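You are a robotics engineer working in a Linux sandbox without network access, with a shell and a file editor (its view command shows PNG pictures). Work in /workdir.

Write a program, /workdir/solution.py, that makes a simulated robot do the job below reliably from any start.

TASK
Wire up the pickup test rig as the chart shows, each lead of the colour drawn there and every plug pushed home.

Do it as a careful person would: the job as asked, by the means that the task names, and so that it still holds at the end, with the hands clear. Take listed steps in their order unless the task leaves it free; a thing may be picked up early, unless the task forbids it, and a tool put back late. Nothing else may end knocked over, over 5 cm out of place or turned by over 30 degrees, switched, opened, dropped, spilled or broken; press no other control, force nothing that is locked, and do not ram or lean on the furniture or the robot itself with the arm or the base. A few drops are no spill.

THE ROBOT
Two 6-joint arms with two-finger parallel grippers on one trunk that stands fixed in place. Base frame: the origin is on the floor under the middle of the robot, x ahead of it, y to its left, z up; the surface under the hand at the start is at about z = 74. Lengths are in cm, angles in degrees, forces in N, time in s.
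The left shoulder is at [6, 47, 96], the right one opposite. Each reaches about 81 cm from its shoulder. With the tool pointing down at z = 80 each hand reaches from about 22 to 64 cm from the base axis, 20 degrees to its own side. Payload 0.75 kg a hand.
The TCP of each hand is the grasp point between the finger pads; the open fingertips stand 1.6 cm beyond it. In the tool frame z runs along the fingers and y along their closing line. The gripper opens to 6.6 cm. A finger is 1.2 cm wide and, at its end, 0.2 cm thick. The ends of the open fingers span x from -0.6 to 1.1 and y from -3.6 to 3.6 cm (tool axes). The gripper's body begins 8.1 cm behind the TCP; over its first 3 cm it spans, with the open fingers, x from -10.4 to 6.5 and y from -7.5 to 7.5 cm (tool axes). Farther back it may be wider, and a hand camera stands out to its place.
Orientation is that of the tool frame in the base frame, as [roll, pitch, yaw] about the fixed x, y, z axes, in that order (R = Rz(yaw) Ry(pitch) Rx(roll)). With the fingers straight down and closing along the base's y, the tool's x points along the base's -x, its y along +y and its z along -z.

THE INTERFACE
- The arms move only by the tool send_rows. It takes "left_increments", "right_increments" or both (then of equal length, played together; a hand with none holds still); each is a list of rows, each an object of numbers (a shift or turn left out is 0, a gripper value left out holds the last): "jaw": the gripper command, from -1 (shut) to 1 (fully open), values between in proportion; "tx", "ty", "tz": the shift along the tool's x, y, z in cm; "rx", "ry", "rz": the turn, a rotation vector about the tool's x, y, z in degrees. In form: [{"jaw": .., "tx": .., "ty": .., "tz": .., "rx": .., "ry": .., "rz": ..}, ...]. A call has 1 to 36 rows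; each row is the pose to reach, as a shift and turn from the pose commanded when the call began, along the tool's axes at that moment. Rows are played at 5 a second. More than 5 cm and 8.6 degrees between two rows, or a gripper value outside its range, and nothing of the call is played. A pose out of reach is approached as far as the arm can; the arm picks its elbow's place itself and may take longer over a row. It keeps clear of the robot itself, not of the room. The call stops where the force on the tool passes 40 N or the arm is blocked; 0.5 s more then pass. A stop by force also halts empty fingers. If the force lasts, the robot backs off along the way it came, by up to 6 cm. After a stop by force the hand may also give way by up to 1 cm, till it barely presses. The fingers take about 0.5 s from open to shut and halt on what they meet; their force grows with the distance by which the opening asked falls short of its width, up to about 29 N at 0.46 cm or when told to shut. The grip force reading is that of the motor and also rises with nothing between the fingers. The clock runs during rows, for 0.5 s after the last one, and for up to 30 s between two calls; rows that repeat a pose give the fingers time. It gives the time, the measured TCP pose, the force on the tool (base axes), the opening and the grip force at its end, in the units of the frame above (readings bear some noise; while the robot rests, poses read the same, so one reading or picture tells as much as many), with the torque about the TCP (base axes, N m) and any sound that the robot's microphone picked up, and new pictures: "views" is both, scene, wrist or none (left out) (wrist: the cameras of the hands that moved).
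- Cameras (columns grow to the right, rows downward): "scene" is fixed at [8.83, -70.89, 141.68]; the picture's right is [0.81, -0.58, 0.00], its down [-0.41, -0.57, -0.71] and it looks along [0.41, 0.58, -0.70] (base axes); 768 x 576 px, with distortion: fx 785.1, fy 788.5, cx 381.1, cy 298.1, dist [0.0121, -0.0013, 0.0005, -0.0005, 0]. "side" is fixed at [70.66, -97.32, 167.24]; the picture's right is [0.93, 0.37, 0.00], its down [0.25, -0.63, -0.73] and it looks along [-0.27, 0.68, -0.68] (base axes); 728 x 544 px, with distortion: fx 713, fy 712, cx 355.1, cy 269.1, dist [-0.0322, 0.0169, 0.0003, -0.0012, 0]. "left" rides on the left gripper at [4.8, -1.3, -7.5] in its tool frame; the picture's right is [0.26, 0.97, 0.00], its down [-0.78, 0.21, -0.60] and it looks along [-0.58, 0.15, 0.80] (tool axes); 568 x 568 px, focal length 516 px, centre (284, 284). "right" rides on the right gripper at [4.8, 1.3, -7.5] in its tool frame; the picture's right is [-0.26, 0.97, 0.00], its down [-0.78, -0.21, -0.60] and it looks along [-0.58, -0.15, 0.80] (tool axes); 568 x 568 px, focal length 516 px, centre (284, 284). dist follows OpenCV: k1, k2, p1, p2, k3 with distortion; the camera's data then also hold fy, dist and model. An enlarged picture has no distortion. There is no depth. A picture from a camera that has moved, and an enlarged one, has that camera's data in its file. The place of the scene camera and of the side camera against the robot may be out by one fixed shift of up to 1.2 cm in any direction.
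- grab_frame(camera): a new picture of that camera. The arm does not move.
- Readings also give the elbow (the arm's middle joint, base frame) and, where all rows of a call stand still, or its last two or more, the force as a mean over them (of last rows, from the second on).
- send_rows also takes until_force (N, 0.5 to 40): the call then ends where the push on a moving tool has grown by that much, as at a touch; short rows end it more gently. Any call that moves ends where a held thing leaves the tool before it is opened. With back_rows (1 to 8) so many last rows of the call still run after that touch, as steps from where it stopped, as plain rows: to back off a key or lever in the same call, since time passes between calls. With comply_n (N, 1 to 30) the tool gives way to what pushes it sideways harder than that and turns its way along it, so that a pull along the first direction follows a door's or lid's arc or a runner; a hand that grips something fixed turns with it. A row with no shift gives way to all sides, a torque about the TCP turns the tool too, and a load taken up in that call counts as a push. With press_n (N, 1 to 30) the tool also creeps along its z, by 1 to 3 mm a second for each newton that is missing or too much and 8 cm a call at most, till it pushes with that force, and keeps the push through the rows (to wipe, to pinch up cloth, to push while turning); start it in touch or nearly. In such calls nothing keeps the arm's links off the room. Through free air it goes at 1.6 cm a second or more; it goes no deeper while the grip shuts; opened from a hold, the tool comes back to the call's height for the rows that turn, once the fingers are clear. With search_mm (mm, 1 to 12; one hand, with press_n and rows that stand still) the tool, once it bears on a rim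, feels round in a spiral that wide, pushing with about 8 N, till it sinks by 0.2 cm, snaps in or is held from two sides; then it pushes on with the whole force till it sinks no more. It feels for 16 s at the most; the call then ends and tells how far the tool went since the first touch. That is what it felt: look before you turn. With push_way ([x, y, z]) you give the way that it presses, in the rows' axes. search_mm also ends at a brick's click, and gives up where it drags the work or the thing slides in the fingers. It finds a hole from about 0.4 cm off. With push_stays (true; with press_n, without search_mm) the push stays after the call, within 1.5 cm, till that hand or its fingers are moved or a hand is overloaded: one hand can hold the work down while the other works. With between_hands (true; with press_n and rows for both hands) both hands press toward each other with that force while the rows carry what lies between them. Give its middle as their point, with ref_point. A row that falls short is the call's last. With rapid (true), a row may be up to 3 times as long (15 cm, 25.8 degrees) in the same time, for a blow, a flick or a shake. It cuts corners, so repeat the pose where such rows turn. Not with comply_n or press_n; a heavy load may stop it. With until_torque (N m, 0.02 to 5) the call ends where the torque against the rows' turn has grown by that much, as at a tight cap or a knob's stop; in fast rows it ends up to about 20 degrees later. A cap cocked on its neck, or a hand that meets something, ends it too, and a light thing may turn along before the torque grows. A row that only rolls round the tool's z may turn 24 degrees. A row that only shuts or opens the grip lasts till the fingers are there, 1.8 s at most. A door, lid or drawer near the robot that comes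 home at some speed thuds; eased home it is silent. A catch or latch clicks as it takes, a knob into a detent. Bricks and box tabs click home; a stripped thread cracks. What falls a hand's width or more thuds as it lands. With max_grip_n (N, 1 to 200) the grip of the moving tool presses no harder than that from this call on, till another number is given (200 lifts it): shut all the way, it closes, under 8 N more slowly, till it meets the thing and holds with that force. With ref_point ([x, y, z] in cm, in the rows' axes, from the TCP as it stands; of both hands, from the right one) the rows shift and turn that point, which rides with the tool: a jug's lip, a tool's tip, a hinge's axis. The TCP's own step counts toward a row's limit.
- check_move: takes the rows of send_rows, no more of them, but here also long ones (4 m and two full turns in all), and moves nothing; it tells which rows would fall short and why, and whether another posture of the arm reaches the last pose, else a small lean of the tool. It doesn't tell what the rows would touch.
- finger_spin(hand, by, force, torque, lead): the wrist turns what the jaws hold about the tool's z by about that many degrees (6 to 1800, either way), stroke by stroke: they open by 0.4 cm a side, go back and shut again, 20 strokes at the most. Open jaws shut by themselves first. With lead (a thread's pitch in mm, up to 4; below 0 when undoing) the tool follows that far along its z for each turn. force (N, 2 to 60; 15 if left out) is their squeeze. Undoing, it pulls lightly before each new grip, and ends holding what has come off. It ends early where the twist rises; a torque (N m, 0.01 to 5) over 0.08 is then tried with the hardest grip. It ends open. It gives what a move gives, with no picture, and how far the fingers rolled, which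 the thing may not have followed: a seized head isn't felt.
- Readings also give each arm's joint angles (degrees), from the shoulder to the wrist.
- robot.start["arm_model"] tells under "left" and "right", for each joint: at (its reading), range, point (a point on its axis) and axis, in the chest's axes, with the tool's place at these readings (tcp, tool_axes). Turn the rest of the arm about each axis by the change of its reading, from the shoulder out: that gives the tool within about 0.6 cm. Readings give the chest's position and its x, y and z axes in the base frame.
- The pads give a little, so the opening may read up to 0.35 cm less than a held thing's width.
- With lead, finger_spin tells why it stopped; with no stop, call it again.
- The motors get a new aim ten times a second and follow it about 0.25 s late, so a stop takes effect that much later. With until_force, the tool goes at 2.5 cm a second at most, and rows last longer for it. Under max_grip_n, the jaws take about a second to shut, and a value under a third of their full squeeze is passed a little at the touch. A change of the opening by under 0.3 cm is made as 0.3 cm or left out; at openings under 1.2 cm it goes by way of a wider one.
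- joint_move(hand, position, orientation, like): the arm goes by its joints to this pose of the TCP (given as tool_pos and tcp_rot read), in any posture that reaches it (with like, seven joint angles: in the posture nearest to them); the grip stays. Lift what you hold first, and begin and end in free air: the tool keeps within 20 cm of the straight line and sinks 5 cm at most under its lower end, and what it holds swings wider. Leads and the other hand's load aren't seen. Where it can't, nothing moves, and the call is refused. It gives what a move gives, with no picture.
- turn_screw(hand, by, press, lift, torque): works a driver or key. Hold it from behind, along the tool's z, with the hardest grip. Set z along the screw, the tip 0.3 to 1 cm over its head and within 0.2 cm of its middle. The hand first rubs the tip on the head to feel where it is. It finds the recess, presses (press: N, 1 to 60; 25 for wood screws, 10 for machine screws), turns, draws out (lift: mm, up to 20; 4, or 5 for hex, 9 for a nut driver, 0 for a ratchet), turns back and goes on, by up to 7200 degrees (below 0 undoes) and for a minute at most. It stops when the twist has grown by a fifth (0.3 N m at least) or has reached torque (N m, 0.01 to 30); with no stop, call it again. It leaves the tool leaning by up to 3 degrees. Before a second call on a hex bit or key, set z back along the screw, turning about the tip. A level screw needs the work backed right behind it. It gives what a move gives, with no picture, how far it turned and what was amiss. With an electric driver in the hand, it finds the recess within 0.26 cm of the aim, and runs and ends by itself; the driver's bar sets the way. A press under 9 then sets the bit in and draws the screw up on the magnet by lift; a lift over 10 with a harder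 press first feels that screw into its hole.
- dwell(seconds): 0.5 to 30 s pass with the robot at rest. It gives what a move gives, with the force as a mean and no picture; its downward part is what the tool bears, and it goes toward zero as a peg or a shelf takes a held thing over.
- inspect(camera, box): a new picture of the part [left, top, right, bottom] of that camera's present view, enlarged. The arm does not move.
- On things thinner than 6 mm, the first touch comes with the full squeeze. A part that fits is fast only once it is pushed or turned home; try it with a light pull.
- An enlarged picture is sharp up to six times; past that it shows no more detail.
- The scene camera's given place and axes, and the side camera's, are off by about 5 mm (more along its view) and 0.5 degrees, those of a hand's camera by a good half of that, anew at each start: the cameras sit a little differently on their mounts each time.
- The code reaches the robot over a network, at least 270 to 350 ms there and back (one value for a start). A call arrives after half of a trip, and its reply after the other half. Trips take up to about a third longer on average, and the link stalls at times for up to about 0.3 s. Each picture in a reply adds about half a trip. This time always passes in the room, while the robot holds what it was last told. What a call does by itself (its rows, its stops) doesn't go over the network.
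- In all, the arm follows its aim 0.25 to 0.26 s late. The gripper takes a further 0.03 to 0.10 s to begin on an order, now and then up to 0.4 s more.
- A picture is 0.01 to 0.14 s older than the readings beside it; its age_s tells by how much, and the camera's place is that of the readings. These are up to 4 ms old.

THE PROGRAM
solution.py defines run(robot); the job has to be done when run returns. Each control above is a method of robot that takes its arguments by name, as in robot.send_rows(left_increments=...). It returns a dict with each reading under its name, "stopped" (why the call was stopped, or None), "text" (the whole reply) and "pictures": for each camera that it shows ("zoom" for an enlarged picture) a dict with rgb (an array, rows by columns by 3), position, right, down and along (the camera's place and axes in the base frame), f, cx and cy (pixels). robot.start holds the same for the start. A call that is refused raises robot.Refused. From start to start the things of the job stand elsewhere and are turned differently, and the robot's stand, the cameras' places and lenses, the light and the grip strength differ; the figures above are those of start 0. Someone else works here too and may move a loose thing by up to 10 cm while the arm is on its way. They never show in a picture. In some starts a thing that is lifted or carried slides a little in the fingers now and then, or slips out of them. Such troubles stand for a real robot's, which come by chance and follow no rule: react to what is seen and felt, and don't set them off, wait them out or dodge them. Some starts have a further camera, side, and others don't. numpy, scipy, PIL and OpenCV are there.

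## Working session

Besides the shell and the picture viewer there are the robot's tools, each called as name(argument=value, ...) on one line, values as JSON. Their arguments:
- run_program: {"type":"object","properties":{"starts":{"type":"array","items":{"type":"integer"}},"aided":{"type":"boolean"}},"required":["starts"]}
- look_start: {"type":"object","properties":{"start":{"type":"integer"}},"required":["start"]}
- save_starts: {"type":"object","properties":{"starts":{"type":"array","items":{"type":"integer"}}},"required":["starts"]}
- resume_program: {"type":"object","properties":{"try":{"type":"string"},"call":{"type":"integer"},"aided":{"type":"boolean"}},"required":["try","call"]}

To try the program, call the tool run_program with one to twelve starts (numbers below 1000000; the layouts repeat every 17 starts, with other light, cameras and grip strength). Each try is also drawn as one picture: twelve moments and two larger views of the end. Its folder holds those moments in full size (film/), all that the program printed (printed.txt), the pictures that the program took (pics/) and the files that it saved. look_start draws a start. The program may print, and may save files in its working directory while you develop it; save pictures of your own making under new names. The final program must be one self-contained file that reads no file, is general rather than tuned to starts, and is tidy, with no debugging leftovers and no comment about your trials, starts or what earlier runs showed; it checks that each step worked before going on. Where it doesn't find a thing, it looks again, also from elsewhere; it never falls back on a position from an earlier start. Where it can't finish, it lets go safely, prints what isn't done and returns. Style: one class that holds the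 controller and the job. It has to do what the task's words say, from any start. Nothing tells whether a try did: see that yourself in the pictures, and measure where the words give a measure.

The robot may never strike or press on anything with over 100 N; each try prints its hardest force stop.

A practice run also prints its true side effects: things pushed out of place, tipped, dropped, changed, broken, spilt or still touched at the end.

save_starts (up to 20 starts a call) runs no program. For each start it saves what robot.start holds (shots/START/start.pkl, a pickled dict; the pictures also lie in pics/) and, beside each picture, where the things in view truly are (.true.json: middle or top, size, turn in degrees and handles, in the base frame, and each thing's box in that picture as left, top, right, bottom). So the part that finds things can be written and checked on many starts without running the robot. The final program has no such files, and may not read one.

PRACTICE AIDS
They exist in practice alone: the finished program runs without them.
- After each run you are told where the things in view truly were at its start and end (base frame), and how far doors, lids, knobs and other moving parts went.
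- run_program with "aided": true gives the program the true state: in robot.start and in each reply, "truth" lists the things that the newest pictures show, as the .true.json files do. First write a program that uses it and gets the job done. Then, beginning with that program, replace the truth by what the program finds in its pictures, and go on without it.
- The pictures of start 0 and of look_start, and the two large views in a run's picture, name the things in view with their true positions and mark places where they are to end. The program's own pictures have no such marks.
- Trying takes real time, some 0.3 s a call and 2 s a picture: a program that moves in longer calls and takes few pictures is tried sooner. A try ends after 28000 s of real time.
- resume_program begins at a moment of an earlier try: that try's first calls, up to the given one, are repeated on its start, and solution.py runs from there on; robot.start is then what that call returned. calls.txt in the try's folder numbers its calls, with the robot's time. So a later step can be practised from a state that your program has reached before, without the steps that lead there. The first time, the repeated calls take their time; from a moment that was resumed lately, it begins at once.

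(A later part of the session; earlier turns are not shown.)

```bash
cd /workdir/src; cat b_vision.py; cat d_dev.py x_full.py x_sab.py build.py ed.py off.py
```

```text
# ---------------------------------------------------------------- pictures

def make_view(picture):
    U, _, V = np.linalg.svd(np.array([picture['right'], picture['down'], picture['along']]).T)
    view = SimpleNamespace(rgb=picture['rgb'], T=pose(U @ V, picture['position']),
                           f=np.array([picture['f'], picture.get('fy', picture['f'])], float),
                           c=np.array([picture['cx'], picture['cy']], float) - .5)
    if 'dist' in picture:
        K = np.array([[view.f[0], 0, view.c[0]], [0, view.f[1], view.c[1]], [0, 0, 1]])
        view.rgb = cv2.undistort(view.rgb, K, np.array(picture['dist'], float))
    return view


def project(view, points, T=None):
    T = view.T if T is None else T
    d = (np.asarray(points, float) - T[:3, 3]) @ T[:3, :3]
    return d[..., :2] / np.maximum(d[..., 2:], 1e-3) * view.f + view.c


def ray(view, uv):
    return unit(np.concatenate([(uv - view.c) / view.f, np.ones(uv.shape[:-1] + (1,))], -1) @ view.T[:3, :3].T)


def hit(view, uv, z):
    """Where the rays through these pixels meet the height z."""
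    d = ray(view, uv)
    return view.T[:3, 3] + d * (z - view.T[2, 3]) / d[..., 2:]


def scale(view, points):
    """Pixels for a cm at about the distance of these points."""
    return view.f[0] / np.median(length(points - view.T[:3, 3]))


def sample(image, uv):
    """The image's values at a table of pixels; zero outside it."""
    parts = np.array_split(uv.astype(np.float32), len(uv) // 30000 + 1)
    return np.dstack([np.concatenate([cv2.remap(np.ascontiguousarray(image[..., k:k + 4]), p, None, cv2.INTER_LINEAR)
                                      for p in parts]) for k in range(0, image.shape[2], 4)])


def top_view(view, centre, half, z, res):
    """The picture laid out flat at height z, res pixels to a cm; where it is valid; and each pixel's place."""
    spans = [c - h + np.arange(int(2 * h * res) + 1) / res for c, h in zip(centre, half)]
    places = np.stack(np.meshgrid(*spans, [z], indexing='ij'), -1)[:, :, 0]
    uv = project(view, places).astype(np.float32)
    valid = ((uv > 0) & (uv < np.array(view.rgb.shape[1::-1]) - 1)).all(-1)
    flat = cv2.remap(view.rgb, uv, None, cv2.INTER_LINEAR, borderMode=cv2.BORDER_REPLICATE)
    return flat.astype(np.float32), valid, places


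def ring_mean(image, inner, outer, res):
    n = int(outer * res + 1)
    r = np.hypot(*np.mgrid[-n:n + 1, -n:n + 1])
    kernel = np.clip(outer * res - r + .5, 0, 1) * (np.clip(r - inner * res + .5, 0, 1) if inner else 1)
    return cv2.filter2D(image.astype(np.float32), -1, kernel / kernel.sum())


def rough_rig(view):
    """The rig's middle, from the green, purple and orange boxes in its front row."""
    flat, valid, places = top_view(view, (45, 0), (35, 35), TOP, 4)
    r, g, b = np.moveaxis(cv2.GaussianBlur(flat, (0, 0), 1) + 4, 2, 0)
    boxes = {11: (g > 1.2 * r) & (g > 1.1 * b), 0: (b > 1.35 * g) & (r > 1.08 * g), -11: (r > 1.45 * g) & (g > 1.7 * b)}
    score = sum(np.roll(cv2.blur((mask & valid).astype(np.float32), (33, 25)), -4 * y, 1) for y, mask in boxes.items())
    return places.reshape(-1, 3)[cv2.GaussianBlur(score, (0, 0), 3).argmax(), :2] + [10.8, 0]


def empty_sockets(view, rig, res=16):
    """Dark holes in bright rings on top of the rig: column, row and clearness of each."""
    flat, valid, places = top_view(view, rig, (19, 22), TOP, res)
    grey = flat.min(2)
    ring, hole = ring_mean(grey, .38, .6, res), ring_mean(grey, 0, .2, res)
    uneven = np.sqrt(np.maximum(ring_mean(grey * grey, .38, .6, res) - ring * ring, 0))
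    tint = ring_mean(flat.max(2) - grey, .38, .6, res)
    score = (ring - hole) / (uneven + .06 * ring + .15 * tint + 2) * (ring_mean(valid, .38, .6, res) > .99)
    r, found = int(.42 * res), []
    disc = np.hypot(*np.mgrid[-r:r + 1, -r:r + 1]) <= r
    for i, j in np.argwhere(((score == maximum_filter(score, res)) & (score > 1.6))[r:-r, r:-r]) + r:
        patch, depth = np.s_[i - r:i + r + 1, j - r:j + r + 1], ring[i, j] - hole[i, j]
        weight = np.clip(ring[i, j] - .25 * depth - grey[patch], 0, .5 * depth) * disc
        found.append([*project(view, np.tensordot(weight, places[patch]) / weight.sum()), score[i, j]])
    return np.reshape(found, (-1, 3))


def match_sockets(view, sockets, spots, most_turn, slack=1.0):
    """Pairs sockets with spots by turning the camera; gives the indices of both."""
    distance = length(sockets - view.T[:3, 3])
    wanted, seen = unit(sockets - view.T[:3, 3]), ray(view, spots[:, :2])
    pairs = np.argwhere(wanted @ seen.T > np.cos(np.radians(most_turn)))
    best, match = 0, np.zeros((2, 0), int)
    for k, (i, j) in enumerate(pairs):
        for m, n in pairs[:k]:
            if i == m or j == n or abs(length(wanted[i] - wanted[m]) / length(seen[j] - seen[n]) - 1) > .1:
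                continue
            U, _, V = np.linalg.svd(wanted[[i, m]].T @ seen[[j, n]])
            R = U @ np.diag([1, 1, np.linalg.det(U @ V)]) @ V
            angle = np.degrees(np.arccos(np.clip((np.trace(R) - 1) / 2, -1, 1)))
            miss = length(wanted[:, None] - seen @ R.T) * distance[:, None]
            good = np.nonzero(miss.min(1) < slack)[0]
            nearest = miss.argmin(1)[good]
            score = (1 - .4 * miss[good, nearest] / slack) @ np.minimum(spots[nearest, 2], 4) - .1 * angle
            if angle < most_turn and score > best:
                best, match = score, (good, nearest)
    return match


def hole_pixel(view, socket, spread, res=40):
    """The hole that is seen within about spread of the socket, at close range, and its contrast."""
    flat, valid, places = top_view(view, socket, (2, 2), socket[2], res)
    grey = cv2.GaussianBlur(np.log(flat.min(2) + 4), (0, 0), 2.5)
    ring = [np.roll(grey, np.round(19 * heading(a)[:2]).astype(int), (0, 1)) for a in range(0, 360, 30)]
    off = length(project(view, places) - project(view, socket)) / scale(view, socket)
    rough = (np.sort(ring, 0)[2:8].mean(0) - ring_mean(grey, 0, .19, res)) * valid * np.exp(-.5 * (off / spread) ** 2)
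    near = length(places - places.reshape(-1, 3)[rough.argmax()]) < .25
    fine = (ring_mean(grey, .36, .56, res) - ring_mean(grey, 0, .2, res)) * valid * near
    return project(view, places.reshape(-1, 3)[fine.argmax()]), fine.max()


def log_colour(view, blur):
    return np.log(cv2.GaussianBlur(view.rgb.astype(np.float32), (0, 0), blur) + 4)


def wood_colour(views):
    """The table's log colour, against which a camera's colours are judged."""
    L = np.log(np.reshape([view.rgb for view in views], (-1, 3)) + 4.)
    red, blue = L[:, 0] - L[:, 1], L[:, 2] - L[:, 1]
    wood = (red > .02) & (red < .35) & (blue < -.12) & (blue > -.75) & (L[:, 1] > np.log(85))
    return np.median(L[wood], 0) if wood.sum() > 50 else np.log([175., 150, 105])


def ramp(x, start, end):
    return np.clip((x - start) / (end - start), 0, 1)


def paint(L, colour):
    """How much log colours, less that of the wood, look like a lead's colour, from 0 to 1."""
    light, red, blue = L[..., 1], L[..., 0] - L[..., 1], L[..., 2] - L[..., 1]
    if colour == 'red':
        return ramp(red, .25, .6) * ramp(blue, -.45, -.18)
    if colour == 'yellow':
        return ramp(blue, -.2, -.5) * ramp(abs(red), .36, .24)
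    if colour == 'green':
        return ramp(red, -.3, -.6) * ramp(blue, .55, .3)
    if colour == 'blue':
        return ramp(blue, .47, .66) * ramp(red, -.24, -.42)
    neutral = ramp(abs(red + .15), .4, .25) * ramp(blue, .85, .65)
    return ramp(light, -.2, -.5) * neutral * np.maximum(ramp(blue, .12, .25), ramp(light, -1, -1.4))


def layers(view, colour, blur, gloss=0, past_fingers=True):
    """For each pixel: three log colours, its paint with highlights up to gloss wide filled in, and whether it
    shows the room rather than a finger."""
    L = log_colour(view, blur) - view.wood
    shown = np.ones(L.shape[:2], np.uint8)
    if past_fingers:
        for finger in np.split(moved(view.tool, finger_points(view.width)), 2):
            cv2.fillConvexPoly(shown, cv2.convexHull(project(view, finger).astype(np.int32)), 0)
    painted = cv2.morphologyEx((paint(L, colour) * shown).astype(np.float32), cv2.MORPH_CLOSE,
                               cv2.getStructuringElement(cv2.MORPH_ELLIPSE, (int(gloss) | 1,) * 2))
    return np.dstack([L, painted, shown]).astype(np.float32)


def fingertip_shift(views):
    """Where the open fingertips are seen, from where the camera's place would put them (tool axes)."""
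    view, image = views[0], np.median([log_colour(view, .8) for view in views], 0)
    T, points, outward = inverse(view.tool) @ view.T, [], []
    for side in (-1, 1):
        corners = np.array([(-.2, 0, 1.6), (.8, 0, 1.6), (.8, .12, 1.6), (1, .85, .6)]) + ACROSS * view.width / 2
        corners[:, 1] *= side
        uv = project(view, corners, T)
        for i in (0, 2):
            normal = unit((uv[i + 1] - uv[i])[::-1] * [1, -1])
            points += list(between(corners[i:i + 2], np.linspace(.08, .92, 8), (0, 1)))
            outward += [normal * np.sign(normal @ (uv[i] - uv.mean(0)))] * 8
    shift = np.zeros(3)
    for half, step, band in (((.7, .5, .9), .06, 4), ((.22,) * 3, .03, 1.3), ((.075,) * 3, .01, 1.3)):
        shifts = grid(shift, half, step)
        uv, out = project(view, shifts[:, None] + points, T), band * np.array(outward)
        edge = (sample(image, uv + out) - sample(image, uv - out)).mean(2).clip(0)
        shift = shifts[np.log((edge / (edge + .5)).reshape(len(shifts), 4, -1).mean(2) + .05).mean(1).argmax()]
    return shift


# ---------------------------------------------------------------- plugs and cords
# A plug's pose is the middle of its body and its axis, which points toward the pin.

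INSIDE = np.array([*product((-1, -.35, .35, 1), (-.4, 0, .4)), (-1.6, 0), (-2, 0), (-2.5, 0)]).T
FLAT = np.eye(3)[:2]
FLAT_AXES = np.array([heading(a) for a in range(0, 360, 15)])
ALL_AXES = np.array([lean(a, tilt)[:, 2] for tilt in range(10, 140, 20)
                     for a in np.linspace(0, 360, int(18 * np.sin(np.radians(tilt))), endpoint=False)])


def outline(colour, close):
    """Points on a plug's outline, as columns: along, across, the radius of the rim that the point lies on,
    the way out (along, across), and the part of the outline that it belongs to."""
    pin, r, rows = PIN[colour], .275 if colour == 'red' else .175, []
    end = BODY + pin
    for s in (-1, 1):
        rows += [(BODY + pin * f, s * r, 0, 0, s, 4) for f in (.35, .55, .75)]
        if close:
            rows += [(a, s * .62, 0, 0, s, 0) for a in np.linspace(-1.1, 1.1, 6)]
            rows += [(BODY + .04, s * b, .6, 1, 0, 1) for b in (.06, .24, .34)]
            rows += [(-BODY, s * b, .64, -1, 0, 2) for b in (.44, .5)]
            rows += [(a, s * b, 0, 0, s, 3) for a, b in ((-1.6, .36), (-1.9, .325), (-2.2, .29))]
            rows += [(end, s * r * .2, r * .5, 1, 0, 5), (end - .08, s * r * .7, 0, .45, s * .9, 5)]
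        else:
            rows += [(a, s * .63, 0, 0, s, s > 0) for a in np.linspace(-1.1, 1.1, 6)]
            rows += [(BODY, s * b, .66, 1, 0, 2) for b in (.36, .48)] + [(-BODY, s * .48, .66, -1, 0, 3)]
            rows += [(a, s * b, 0, 0, s, 3) for a, b in ((-1.7, .34), (-2.1, .29))]
            rows += [(end, s * r * .3, r * .6, 1, 0, 4)]
    return np.array(rows).T


def plug_pixels(view, T, middles, axes, shape, band):
    """For plugs at these poses: the pixels just inside the outline, those just outside it, and some on the body."""
    along, across, rim, out_along, out_across, _ = shape
    eye = T[:3, 3] - middles
    side = unit(np.cross(axes, eye))
    frame = np.stack([axes, side, np.cross(side, axes)], 1)
    facing = np.sign((eye * axes).sum(1)[:, None] - along)
    bulge = -out_along * facing * np.sqrt(np.maximum(rim ** 2 - across ** 2, 0))

    def pixels(*place):
        return project(view, middles[:, None] + np.stack(np.broadcast_arrays(*place), -1) @ frame, T)

    return (pixels(along - band * out_along, across - band * out_across, bulge),
            pixels(along + band * out_along, across + band * out_across, bulge), pixels(*INSIDE, 0))


def likeness(views, images, colour, middles, axes, band):
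    """How well plugs at these poses fit the pictures, from 0 to 1."""
    shape = outline(colour, False)
    parts = np.eye(5)[shape[5].astype(int)]
    fill = fill_count = edge = edge_count = 0
    for view, image in zip(views, images):
        inner, outer, body = (sample(image, uv) for uv in plug_pixels(view, view.T, middles, axes, shape, band))
        fill, fill_count = fill + (body[..., 3] * body[..., 4]).sum(1), fill_count + body[..., 4].sum(1)
        shown, step = inner[..., 4] * outer[..., 4], length((inner - outer)[..., :3])
        edge, edge_count = edge + (shown * step / (step + .3)) @ parts, edge_count + shown @ parts
    return fill / (fill_count + 1) * np.exp(np.log((edge + .1) / (edge_count + .5)).mean(1))


def polish(score, middle, axis, moves, size, halvings):
    """Pattern search for the best pose; a move is a shift and a change of the axis."""
    steps = np.array(list(product((0, -1, 1), repeat=len(moves)))) @ moves
    for _ in range(40):
        middles, axes = middle + size * steps[:, :3], unit(axis + size * steps[:, 3:])
        scores = score(middles, axes)
        best = scores.argmax()
        middle, axis = middles[best], axes[best]
        if best == 0:
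            size, halvings = size / 2, halvings - 1
            if not halvings:
                break
    return SimpleNamespace(middle=middle, axis=axis, score=scores[best])


def find_plugs(views, colour, points, axes, least, shifts=np.eye(3)):
    """The plugs of a colour near these points and axes, best first. A plug may leave its point by these shifts only;
    one that can't rise lies flat."""
    scales = [scale(view, points) for view in views]
    images = [layers(view, colour, max(.05 * s, .7), .8 * s) for view, s in zip(views, scales)]
    looks = np.array([sample(cv2.GaussianBlur(image[..., 3:], (0, 0), .2 * s), project(view, points)[:, None])[:, 0]
                      for view, image, s in zip(views, images, scales)])
    shown = looks[..., 1] > .9
    points = points[((looks[..., 0] * shown).sum(0) > .6 * shown.sum(0)) & (shown.sum(0) > (len(shifts) == 3))]
    if not len(points):
        return []
    scores = np.array([likeness(views, images, colour, points, np.tile(axis, (len(points), 1)), .22) for axis in axes])
    best, found = scores.max(0), []
    for _ in range(8):
        k = best.argmax()
        if best[k] < .7 * least:
            break
        axis = axes[scores[:, k].argmax()]
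        turns = square_to(axis) if np.any(shifts @ UP) else np.cross(UP, axis)[None]
        moves = np.block([[shifts, 0 * shifts], [0 * turns, .6 * turns]])
        plug = polish(lambda *poses: likeness(views, images, colour, *poses, .1), points[k], axis, moves, .12, 4)
        best[(length(points - plug.middle) < 1.1) | (length(points - points[k]) < .8)] = 0
        if plug.score > least and all(length(plug.middle - other.middle) > .9 for other in found):
            found.append(plug)
    return sorted(found, key=lambda plug: -plug.score)


def held_plug(views, colour, guess):
    """The pose, in the tool frame, of the plug between the fingers. Only edges that stay put in all views count."""
    view, shape = views[0], outline(colour, True)
    T, askew = inverse(view.tool) @ view.T, np.cross(ACROSS, guess.axis)
    images = [layers(other, colour, 1.1, 35, False)[..., :4] for other in views]
    part = shape[5].astype(int)
    parts, band = np.eye(6)[part] / np.bincount(part), np.array([.08, .05, .14, .07, .04, .045])[part]
    along_pin = (BODY + PIN[colour] - np.arange(.07, .6, .075))[:, None]

    def score(middles, axes):
        inner, outer, body = plug_pixels(view, T, middles, axes, shape, band)
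        pin = project(view, middles[:, None] + along_pin * axes[:, None], T)
        step = np.exp(np.mean([np.log(.03 + length((sample(i, inner) - sample(i, outer))[..., :3])) for i in images], 0))
        fill = np.mean([sample(i, body)[..., 3].mean(1) for i in images], 0)
        broken = np.mean([length(np.diff(sample(i, pin)[..., :3], axis=1)).max(1) for i in images], 0)
        odd = .5 * np.minimum(broken, .6) + .02 * np.log1p((axes @ askew / .07) ** 2) + .02 * (axes[:, 1] / .03) ** 2
        return np.sqrt(fill) * np.exp(np.log((step / (step + .4)) @ parts).mean(1) - odd)

    middles = guess.middle + grid((0, 0, 0), (1.21, .21, 0), .06) @ [guess.axis, ACROSS, askew]
    axes = [turn(ACROSS * angle) @ guess.axis for angle in range(-30, 31, 3)]
    scores = np.array([score(middles, np.tile(axis, (len(middles), 1))) for axis in axes])
    fits = []
    for k in np.argsort(-scores.max(1))[:3]:
        shifts, turns = np.array([axes[k], ACROSS]), np.array([np.cross(ACROSS, axes[k]) * .8, ACROSS * .3])
        moves = np.block([[shifts, 0 * shifts], [0 * turns, turns]])
        fits.append(polish(score, middles[scores[k].argmax()], axes[k], moves, .03, 3))
    return max(fits, key=lambda fit: fit.score)


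def plug_shift(before, after, plug):
    """By how many pixels the rear end of a held plug has moved up or down between two views."""
    place = tuple(project(before, moved(before.tool, plug.middle - plug.axis * BODY)))
    template, window = (cv2.getRectSubPix(log_colour(view, 1), size, place)
                        for view, size in ((before, (44, 28)), (after, (64, 88))))
    return abs(cv2.matchTemplate(window, template, cv2.TM_CCOEFF_NORMED).max(1).argmax() - 30)


def cord_in_fingers(view, colour):
    """How clearly a cord or a plug's sleeve of this colour runs out of the shut fingers on the camera's side."""
    image = layers(view, colour, 1.5, 0, False)
    lines = moved(view.tool, [[(x, y + slope * (x - .6), z + .35 * x) for x in np.linspace(1.4, 2.8, 10)] for y, z, slope
                              in product(np.arange(-.3, .31, .1), (-.5, .3, 1.1), np.arange(-.6, .61, .05))])
    side = unit(np.cross(lines[:, -1:] - lines[:, :1], lines - view.T[:3, 3]))
    middle = sample(image, project(view, lines))
    step = np.max([np.min([length((sample(image, project(view, lines + side * half * way)) - middle)[..., :3])
                           for way in (-1, 1)], 0) for half in (.36, .55, .85)], 0)
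    return (middle[..., 3] * step / (step + .3)).mean(1).max()



# ---- development only
import pickle, os, re, time, copy
np.set_printoptions(precision=2, suppress=True, linewidth=200)
def say(*a):
    t=re.sub(r'np\.(?:float|int)\d+\(([^)]*)\)',r'\1',' '.join(map(str,a))); t=re.sub(r'array\((\[[^]]*\])\)',r'\1',t); t=re.sub(r'(\.\d\d)\d+',r'\1',t); t=re.sub(r'(?<=\S) +',' ',t).replace('[ ','[').replace(' ,',',')
    with open('say.txt','a') as f: print(t,file=f)
class Dev(Wiring):
    STATE=('arms','rig','holes','home','lead','lanes')
    SHOTS=True
    def __init__(s,robot):
        s.log=[('start',{},s.strip(robot.start))]; s.calls=0; s.nview=0; s.nshot=0; s.fixed={}; s.old=None; s.truth=robot.start.get('truth')
        s.loc=lambda e:e
        for h in SIDE:
            if h not in robot.start.setdefault('pictures',{}): robot.start['pictures'][h]=robot.grab_frame(camera=h)['pictures'][h]; s.calls+=1
        Wiring.__init__(s,robot)
    def strip(s,o):
        o=dict(o); o['pictures']={c:{k:v for k,v in p.items() if k!='rgb'} for c,p in o.get('pictures',{}).items()}; return o
    def call(s,name,**k):
        try: o=Wiring.call(s,name,**k)
        except s.robot.Refused as e: s.calls+=1; raise
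        s.calls+=1; s.log.append((name,k,s.strip(o)))
        if o.get('truth'): s.truth=o['truth']
        if 'time' in o:
            odd=[l[:110] for l in o['text'].split('\n') if 'reach' in l or not l.startswith(('left','right','time','chest','stops so','truth'))]
            if odd and name!='joint_move': say('   TEXT',odd)
        return o
    def keep(s,v,hand):
        s.nview+=1; v.n=s.nview; v.hand=hand; os.makedirs('views',exist_ok=True)
        pickle.dump(dict(v.__dict__,rgb=None,call=s.calls,truth=s.truth),open(f'views/{v.n:03d}.pkl','wb')); cv2.imwrite(f'views/{v.n:03d}.png',v.rgb[:,:,::-1])
    def dump(s):
        d={k:getattr(s,k) for k in s.STATE}; d['arms']={h:SimpleNamespace(**dict(a.__dict__,sightings=[],mounts=a.mounts[:1]+a.mounts[-30:])) for h,a in s.arms.items()}; d['calls']=s.calls
        os.makedirs('states',exist_ok=True); pickle.dump(d,open(f'states/{s.calls:04d}.pkl','wb'))
    def restore(s,f):
        d=pickle.load(open(f,'rb')); s.calls+=d.pop('calls'); s.__dict__.update(d); s.read(s.robot.start); s.old=s.lead; s.prepare=lambda:None
    def resumed(s):
        if s.old is not None and s.old.sockets==s.lead.sockets: s.lead=s.old; s.old=None
    def save(s): pickle.dump(s.log,open('log.pkl','wb'))
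    def shot(s,p=None,half=26,cam='side'):
        if not s.SHOTS: return
        p=np.r_[s.rig,86] if p is None else p
        if cam not in s.fixed:
            try: s.fixed[cam]=make_view(s.call('grab_frame',camera=cam)['pictures'][cam])
            except s.robot.Refused: s.fixed[cam]=None
        if s.fixed[cam] is None: return s.shot(p,half,'scene')
        v=s.fixed[cam]; uv=project(v,p); r=half*v.f[0]/length(p-v.T[:3,3]); H,W=v.rgb.shape[:2]; r=min(r,H/2-1)
        uv=np.clip(uv,r,[W-r,H-r]); im=s.call('inspect',camera=cam,box=[int(x) for x in (*(uv-r),*(uv+r))])['pictures']['zoom']['rgb']
        s.nshot+=1; os.makedirs('shots',exist_ok=True); cv2.imwrite(f'shots/{s.nshot:03d}.png',cv2.resize(im[:,:,::-1],(640,640),interpolation=cv2.INTER_AREA)); say('  shot',s.nshot)
    MOST=4; fails=0
    def regroup(s):
        s.fails+=1
        if s.fails>s.MOST: raise KeyboardInterrupt
        Wiring.regroup(s)
    def work(s):
        try: Wiring.work(s)
        except KeyboardInterrupt: say('CAPPED')
def run(robot):
    s=Dev(robot)
    try: s.work(); say('home',len(s.home),s.reading['time'])
    finally: s.save()
import inspect, random
class Sab(Dev):
    KINDS='ABCDEF'; SHARE=.4
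    def wire(s,*a):
        s.armed=s.rng.choice(s.KINDS) if s.rng.random()<s.SHARE else None
        return Dev.wire(s,*a)
    def play(s,commands,width=None,hold=1,**options):
        n=len(next(iter(commands.values()))); victim=None
        if getattr(s,'armed',None) and n>3:
            st=[f.function for f in inspect.stack(0)[1:6]]; L=s.lead; taken=any(x in s.holes for x in L.sockets); k=s.armed
            if k=='A' and st[:3]==['travel','goto','dangle']: victim=next(iter(commands))
            if k in 'BC' and st[:2]==['travel','carry'] and not taken: victim=L.worker if k=='B' else L.helper
            if k=='D' and st[:3]==['travel','goto','take_second'] and taken and L.helper in commands: victim=L.helper
            if k=='E' and st[:2]==['travel','carry'] and taken: victim=L.worker
            if k=='F' and st[:3]==['travel','shift','pick']: victim=next(iter(commands))
        if victim and s.arms[victim].grasp:
            k=max(1,int(s.rng.uniform(.2,.95)*n)); say('SABOTAGE',s.armed,victim,k,n,'call',s.calls); s.armed=None
            Dev.play(s,{h:p[:k] for h,p in commands.items()},width,0)
            s.grip(victim,3.5); s.grip(victim,3.5); s.grip(victim,0)
            if s.arms[victim].grasp=='plug' or s.rng.random()<.5: raise RuntimeError('let go on purpose')
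            commands={h:p[k:] for h,p in commands.items()}
        return Dev.play(s,commands,width,hold,**options)
def run(robot):
    s=Sab(robot); s.rng=random.Random(int(sum(robot.start['left_tool_pos'])*100)+SEED)
    try: s.work(); say('home',len(s.home),s.reading['time'])
    finally: s.save()
SEED=1
import sys,re
src=''.join(open('/workdir/src/'+f).read() for f in ('a_base.py','b_vision.py','c_class.py'))
if sys.argv[1]=='final': src=re.sub(r'(?m)^.*#dev\n','',src)
else: src+=open('/workdir/src/d_dev.py').read()+open('/workdir/src/'+sys.argv[1]).read()
open(sys.argv[2] if len(sys.argv)>2 else '/workdir/solution.py','w').write(src)
class Ed:
    def __init__(s,f): s.f='/workdir/src/'+f; s.s=open(s.f).read()
    def rep(s,a,b):
        assert s.s.count(a)==1,(s.s.count(a),a)
        s.s=s.s.replace(a,b); open(s.f,'w').write(s.s)
    def span(s,a,b,new):
        i=s.s.index(a); j=s.s.index(b,i); s.s=s.s[:i]+new+s.s[j:]; open(s.f,'w').write(s.s)
A,B,C=Ed('a_base.py'),Ed('b_vision.py'),Ed('c_class.py')
import sys,pickle,glob,subprocess
subprocess.run(['python3','/workdir/src/build.py','x_full.py','/tmp/dev.py']); exec(open('/tmp/dev.py').read())
say=lambda *a:print(*a)
def loadv(run,n):
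    run=glob.glob('/workdir/runs/'+run)[0]; v=SimpleNamespace(**pickle.load(open(f'{run}/views/{n:03d}.pkl','rb'))); v.rgb=cv2.imread(f'{run}/views/{n:03d}.png')[:,:,::-1].copy(); return v
def savei(im,f='/workdir/view/a.png'): cv2.imwrite(f,np.clip(im,0,255).astype(np.uint8)[:,:,::-1])
```

```bash
cd /workdir; cat summ.py m.py mont2.py; python3 summ.py 037; ls runs | tail -15
```

```text
import sys,glob,re
for d in sorted(glob.glob('/workdir/runs/'+sys.argv[1]+('_start*' if '_' not in sys.argv[1] else '')),key=lambda d:int(d.split('start')[1])):
    out=d.split('start')[1]+':'
    for l in open(d+'/say.txt'):
        if l.startswith('=='): out+=' |'+re.search('yellow|blue|green|black|red',l).group(0)[:3]
        elif l.startswith('SABOTAGE'): out+=' SAB'+l.split()[1]
        elif l.startswith('FAIL') and 'on purpose' not in l: out+=' ['+re.sub(r'^the ','',l[5:].split(' call')[0])[:34]+' @'+re.search(r'call (\d+) \[',l).group(1)+']'
        elif 'sleeve' in l: out+=' sl'
        elif 'NO ENTRY' in l or 'SHALLOW' in l: out+=' '+l.strip()
        elif l.startswith('  pinch') and float(re.search(r'kink ([\d.]+)',l).group(1))>0: out+=' k'+re.search(r'kink ([\d.]+)',l).group(1)[:3]
        elif l.startswith(('home','check','CAPPED')): out+=' '+l.strip()
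    print(out)
import sys,cv2,glob,numpy as np
# usage: m.py cols size RUN s5 v115 ... [RUN2 ...]
cols,size=int(sys.argv[1]),int(sys.argv[2]); ims=[]
for a in sys.argv[3:]:
    if '_' in a: run=a.replace('_','_start'); continue
    r=a[1:].split('-')
    for n in range(int(r[0]),int(r[-1])+1):
        f=f"/workdir/runs/{run}/{'shots' if a[0]=='s' else 'views'}/{n:03d}.png"; im=cv2.imread(f)
        if im is None: continue
        ims.append(cv2.putText(cv2.resize(im,(size,size),interpolation=cv2.INTER_AREA),f"{run.split('start')[1]}:{a[0]}{n}",(4,18),0,.6,(0,255,255),2))
while len(ims)%cols: ims.append(ims[0]*0)
cv2.imwrite('/workdir/view/a.png',np.vstack([np.hstack(ims[i:i+cols]) for i in range(0,len(ims),cols)]))
import sys,cv2,numpy as np
args=sys.argv[1:]; sys.argv=['x']+args[1:]; __name__='m'; exec(open('/workdir/ins3.py').read())
names=['selector middle','neck pickup','bridge pickup','amp in','volume out','volume in','amp power']
if args[0]=='1': names=['middle pickup','selector neck','selector bridge','tone out','tone in','selector out','battery']
runs=sorted({r['run'] for r in rows}); S=150; out=np.zeros((7*S,len(runs)*S,3),np.uint8)
for j,run in enumerate(runs):
    for i,n in enumerate(names):
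        k=[r for r in rows if r['run']==run and r['name']==n]
        if k:
            r=k[0]; im=cv2.resize(cv2.imread(f"runs/{run}/views/{r['v']+2:03d}.png")[:400,84:484],(S,S),interpolation=cv2.INTER_AREA)
            out[i*S:(i+1)*S,j*S:(j+1)*S]=cv2.putText(im,f"{run.split('start')[1]} a{r['az']:.0f} n{r['n']}",(2,S-5),0,.45,(0,255,255),1)
cv2.imwrite('view/a.png',out)
41: |yel |blu |gre [stopped in row 1 (right hand): the @191] |bla sl sl sl sl sl sl [plug does not snap into amp in @385] [left hand does not have the plug @398] k0.7 [right hand does not have the cord @430] k0.6 [right hand does not have the cord @470] CAPPED home 7 1125.4
42: |yel |blu |gre |bla |bla |bla |red check 0 [] home 14 1354.4
43: |yel |blu |gre |bla |bla |bla |red sl check 0 [] home 14 1467.6
44: |yel |blu [plug is no longer there @104] |gre |bla NO ENTRY |bla |bla |red check 0 [] home 14 1511.9
45: |yel |blu |gre |bla |bla |bla [right hand does not have the plug @487] [right hand does not have the plug @509] |red check 0 [] home 14 1561.0
46: |yel |blu |gre |bla |bla |bla |red check 0 [] home 14 1466.8
49: |yel |blu |gre |bla |bla |bla |red check 0 [] home 14 1489.5
51: |yel |blu |gre |bla |bla |bla |red check 0 [] home 14 1416.6
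52: |yel |blu |gre |bla |bla |bla |red check 0 [] home 14 1416.9
53: |yel |blu |gre |bla |bla |bla |red check 0 [] home 14 1477.3
54: |yel |blu |gre |bla |bla |bla |red check 0 [] home 14 1463.2
56: |yel |blu |gre |bla |bla |bla [stopped in row 4 (left hand): the  @481] [cord is caught @487] [cord is caught @489] [cord is caught @491] [right hand does not have the plug @502] CAPPED home 10 1226.3
036_start38
036_start39
036_start40
037_start41
037_start42
037_start43
037_start44
037_start45
037_start46
037_start49
037_start51
037_start52
037_start53
037_start54
037_start56
```

```bash
cd /workdir; grep -n "" runs/037_start56/say.txt | awk -F: '$1>0' | sed -n '/selector out/,$p' | cut -c1-220 | head -60; echo; grep -B12 -A12 "stopped in row" runs/037_start41/say.txt | cut -c1-220
```

```text
245:== namespace(colour='black', sockets=('selector out', 'volume in'), side='right', worker='right', helper='left', carried=False, askew=False, tried=[]) t 1045.1
246: step black [] [] None None call 429 t 1045.1
247:  table views [151, 152, 153]
248:  found [([37.74, -23.5, 74.6 ], [-0.17, 0.99, 0. ], 0.69), ([33.81, -24.14, 74.6 ], [-0.17, 0.99, 0. ], 0.68)]
249:  option -10.3 [37.74 -23.5 74.6 ] plug right
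250:  pick view 154 [([0.05, -0.02, 0. ], 0.64)]
251:  pick view 155 [([0., 0.02, 0. ], 0.65)]
252:  closed 1.09 opening 3.4 at [0.4 -0.05 -0.04]
253: step black [] [] plug None call 441 t 1078.8
254:  hanging [156, 157] [([0.64, -3.41, 0.83], [-0.09, -0.11, -0.99], 0.67)]
255:  pinch [48.54 -6.42 106.28] kink 0.0 azimuth -70
256: step black [] [] plug cord call 449 t 1104.8
257:  approach selector out 72.34 50.84
258:  carried [0.19 0.02 0.1 ] [[1.1, 0.6, 2.0], [1.1, -0.2, 1.8]]
259:  in hand 162 [0.5 -0.04 1.52] was [0.25 -0. 1.31] tilt 52.56 50.0 0.71
260:  dry 163 [0.14 0.04 0.19] hole [0.01 -0.04 0.02] 1.26 q [23.29 36.24 98.89 79.31 38.1 -118. ] bias [0.04 0.02 -0.2 -0.08 -0.17 0.3 ]
261:  ref 164 stroke err [0.16 -0.11 -0.17] hole [0.37 -0.02 -0.15]
262:  try [0. 0.] got [-0.05 -0.02 -0.32]
263:   press 6.0 tilt 52.09 [-0.01 0.01 -0.64] F [-0.02 -0.85 4.5 ] 1.09
264:   shift 0 165
265:   press 12.0 tilt 52.09 [0. -0.02 -0.94] F [-3.7 2.42 13.6 ] 1.09
266:   TEXT ['heard: snap']
267:   press 15.0 tilt 52.09 [-0.01 -0.01 -1.38] F [-0.34 1.58 13.5 ] 1.09
268:   press 12.0 tilt 52.09 [0.01 -0.03 -1.39] F [-7.36 4.11 17.8 ] 1.09
269: step black ['selector out'] [] None cord call 469 t 1148.3
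270:  hanging [167, 168] [([0.09, 1.83, -0.15], [-0.02, -0.03, -1. ], 0.76), ([-0.91, 0.93, -0.02], [-0.51, -0.45, -0.74], 0.49)]
271:  take -30 1.09 169
272:   TEXT ['stopped in row 4 (left hand): the force on the tool passed its limit at 40 N (the readings are from after the ']
273:FAIL stopped in row 4 (left hand): the force on the tool passed its limit at 40 N (the readings are from after the stop) (hand on the other arm); the commanded pose is now the measured one call 481 [2.04, 1.19]
274:  shot 6
275: step black ['selector out'] [] plug None call 486 t 1191.0
276:  approach volume in 74.01 50.73
277:  carried [-4.51 4.3 0.32] [[0.6, -0.3, 1.9]]
278:FAIL the cord is caught call 487 [3.03, 1.16]
279:  shot 7
280: step black ['selector out'] [] plug None call 488 t 1193.7
281:  approach volume in 74.01 50.73
282:  carried [-4.43 4.22 0.26] [[-3.6, -3.5, 1.9]]
283:FAIL the cord is caught call 489 [3.03, 1.16]
284:  shot 8
285: step black ['selector out'] [] plug None call 490 t 1196.7
286:  approach volume in 74.01 50.73
287:  carried [-4.39 4.2 0.34] [[-3.0, -2.3, 2.4]]
288:FAIL the cord is caught call 491 [3.03, 1.16]
289:  shot 9
290: step black ['selector out'] [] None None call 497 t 1212.8
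291:  approach selector out 72.34 50.84
292:FAIL the right hand does not have the plug call 502 [3.03, 0.0]
293:  shot 10
294:CAPPED
295:home 10 1226.3

   press 12.0 tilt 49.26 [0.02 -0.01 -1.01] F [-5. -3.35 13.8 ] 1.17
   TEXT ['heard: snap']
   press 15.0 tilt 49.26 [0.01 -0.02 -1.39] F [-9.17 -3.92 18. ] 1.17
   press 12.0 tilt 49.26 [0.02 -0.03 -1.41] F [-10.46 -5.36 17.9 ] 1.17
  shot 2
== namespace(colour='green', sockets=('bridge pickup', 'selector bridge'), side='right', worker='right', helper='left', carried=False, askew=False, tried=[]) t 442.3
 step green [] [] None None call 182 t 442.3
  table views [68, 69, 70]
  found [([68.74, -13.21, 74.6 ], [-0.22, 0.97, 0. ], 0.63), ([64.85, -14.14, 74.6 ], [-0.22, 0.98, 0. ], 0.61)]
  option -4.8 [64.85 -14.14 74.6 ] plug right
  pick view 71 [([-0.08, 0.18, 0. ], 0.61)]
  pick view 72 [([-0.03, -0.08, 0. ], 0.62)]
   TEXT ['stopped in row 1 (right hand): the force on the tool passed its limit at 40 N (the readings are from after the']
FAIL stopped in row 1 (right hand): the force on the tool passed its limit at 40 N (the readings are from after the stop); the commanded pose is now the measured one call 191 [2.16, 2.19]
  shot 3
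 step green [] [] None None call 200 t 490.4
  table views [73, 74, 75]
  found [([68.69, -12.96, 74.6 ], [-0.14, 0.99, 0. ], 0.6), ([64.9, -13.5, 74.6], [-0.01, 1., 0. ], 0.6)]
  option -2.5 [64.9 -13.5 74.6] plug right
  pick view 76 [([-0.08, 0.2, 0. ], 0.6)]
  pick view 77 [([-0.06, -0.08, 0. ], 0.61)]
  closed 1.08 opening 3.4 at [0.52 0.21 0.17]
 step green [] [] plug None call 212 t 522.8
  hanging [78, 79] [([0.5, 1.44, -1.56], [-0.04, 0.11, -0.99], 0.74)]
  pinch [49.45 -2.52 103.91] kink 0.0 azimuth -70
 step green [] [] plug cord call 220 t 551.4
```

```bash
cd /workdir; sed -n '/selector out/,/battery/p' runs/037_start45/say.txt | cut -c1-220 | head -70; cat runs/037_start45/printed.txt | head
```

```text
== namespace(colour='black', sockets=('selector out', 'volume in'), side='right', worker='right', helper='left', carried=False, askew=False, tried=[]) t 1049.2
 step black [] [] None None call 435 t 1049.2
  table views [147, 148, 149]
  found [([45.8, -29.69, 74.6 ], [-0.15, 0.99, 0. ], 0.7), ([41.85, -30.29, 74.6 ], [-0.15, 0.99, 0. ], 0.69)]
  option -10.4 [45.8 -29.69 74.6 ] plug right
  pick view 150 [([0.03, -0.06, 0. ], 0.67)]
  pick view 151 [([0., 0.03, 0. ], 0.67)]
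  closed 1.1 opening 3.4 at [0.18 -0.07 -0.14]
 step black [] [] plug None call 446 t 1081.5
  hanging [152, 153] [([0.5, -1.51, 1.05], [-0.03, 0.02, -1. ], 0.76)]
  pinch [48.36 -5.09 106.55] kink 0.0 azimuth -70
 step black [] [] plug cord call 454 t 1106.6
  approach selector out 72.26 50.84
  carried [0.08 -0.28 0.14] [[1.4, -0.4, 2.0], [0.3, -1.2, 2.0]]
  in hand 158 [0.5 0.01 1.38] was [0.32 0. 1.23] tilt 49.40 50.0 0.71
  dry 159 [0.12 -0.25 0.17] hole [-0.02 -0. -0.04] 1.42 q [24.43 34.59 99.22 72.6 32.25 -109.62] bias [0.12 -0.04 -0.07 0.54 0.09 -0.67]
  ref 160 stroke err [0.16 0.2 -0.1 ] hole [0.16 -0.02 -0.13]
  try [0. 0.] got [-0.05 -0.02 -0.37]
   press 6.0 tilt 48.53 [0.06 0.01 -0.48] F [-4.45 1.33 7.5 ] 1.1
   shift 1 161
   press 9.0 tilt 48.53 [-0.07 0.04 -0.82] F [-4.03 0.21 8.4 ] 1.1
   shift 0 162
   press 12.0 tilt 48.53 [-0.03 0.02 -1.01] F [-5.89 2.93 14.5 ] 1.1
   TEXT ['heard: snap']
   press 15.0 tilt 48.53 [-0.05 0.02 -1.4 ] F [-3.86 2.62 16. ] 1.1
   press 12.0 tilt 48.53 [-0.01 0.01 -1.41] F [-9.16 3.1 18. ] 1.1
 step black ['selector out'] [] None cord call 476 t 1155.2
  hanging [164, 165] [([0.69, 1.43, -0.21], [-0.12, -0.01, -0.99], 0.74), ([0.8, 1.88, -1.08], [0.33, 0.63, -0.7 ], 0.51), ([-0.31, 0.49, 0.73], [-0.67, -0.6, -0.44], 0.49)]
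  take -30 0.75 166
FAIL the right hand does not have the plug call 487 [0.14, 0.75]
  shot 6
   TEXT ['stopped in row 5 (right hand): the force on the tool passed its limit at 40 N (the readings are from after the']
 step black ['selector out'] [] None cord call 492 t 1187.0
  hanging [169, 170] [([0.82, 2.14, -0.81], [-0.07, 0.08, -0.99], 0.74), ([0.54, 1.74, 0.1 ], [-0.64, -0.65, -0.4 ], 0.47)]
  take -30 0.84 171
  take 30 0.75 172
FAIL the right hand does not have the plug call 509 [0.14, 0.75]
  shot 7
 step black ['selector out'] [] None cord call 515 t 1233.9
  hanging [175, 176] [([0.87, 1.92, 0.63], [-0.2, -0.02, -0.98], 0.7), ([-0.33, 0.96, 0.8 ], [0.41, 0.43, -0.8 ], 0.52), ([1.14, 2.43, -0.28], [0.32, 0.58, -0.75], 0.48), ([-1.08, 0.35, 0.96], [0.37, 0.4, -0.84], 0.47)]
  take -30 0.84 177
  take 30 1.1 178
 step black ['selector out'] [] plug None call 536 t 1277.2
  approach volume in 78.88 50.40
  carried [0.15 0.17 0.18] [[0.5, 0.8, 1.2]]
  in hand 181 [0.59 -0.1 1.43] was [0.13 -0. 1.05] tilt 46.90 50.0 0.70
  dry 182 [0.13 -0.03 0.11] hole [-0.02 -0.02 -0.03] 1.63 q [29.02 22.68 120.59 80.32 30.53 -122.57] bias [-0.09 0.59 1.05 1. 0.1 -1. ]
  ref 183 stroke err [0.18 -0.13 0. ] hole [0.71 -0.03 -0.42]
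  try [0. 0.] got [0. -0.04 -0.33]
   press 6.0 tilt 45.61 [-0.05 0.01 -0.48] F [-3.58 2. 6.4 ] 1.07
   shift 3 184
   press 9.0 tilt 45.61 [-0.19 0.01 -0.82] F [-4.57 1.82 10.6 ] 1.07
   shift 2 185
   press 12.0 tilt 45.61 [-0.04 -0.01 -1.04] F [-4.65 2.84 14.1 ] 1.07
   TEXT ['heard: snap']
   press 15.0 tilt 45.61 [-0.14 0.06 -1.48] F [-3.14 1.19 13.9 ] 1.07
   press 12.0 tilt 45.61 [-0.07 0.05 -1.51] F [-6.45 3.68 17.1 ] 1.07
  shot 8
== namespace(colour='red', sockets=('battery', 'amp power'), side='left', worker='left', helper='right', carried=False, askew=False, tried=[]) t 1330.0
black lead: the right hand does not have the plug
black lead: the right hand does not have the plug
```

```bash
cd /workdir; python3 m.py 5 384 037_45 v164-166 s6 v169-172 v177-178 037_56 v167-169 s6-7
```

```text
(no output)
```

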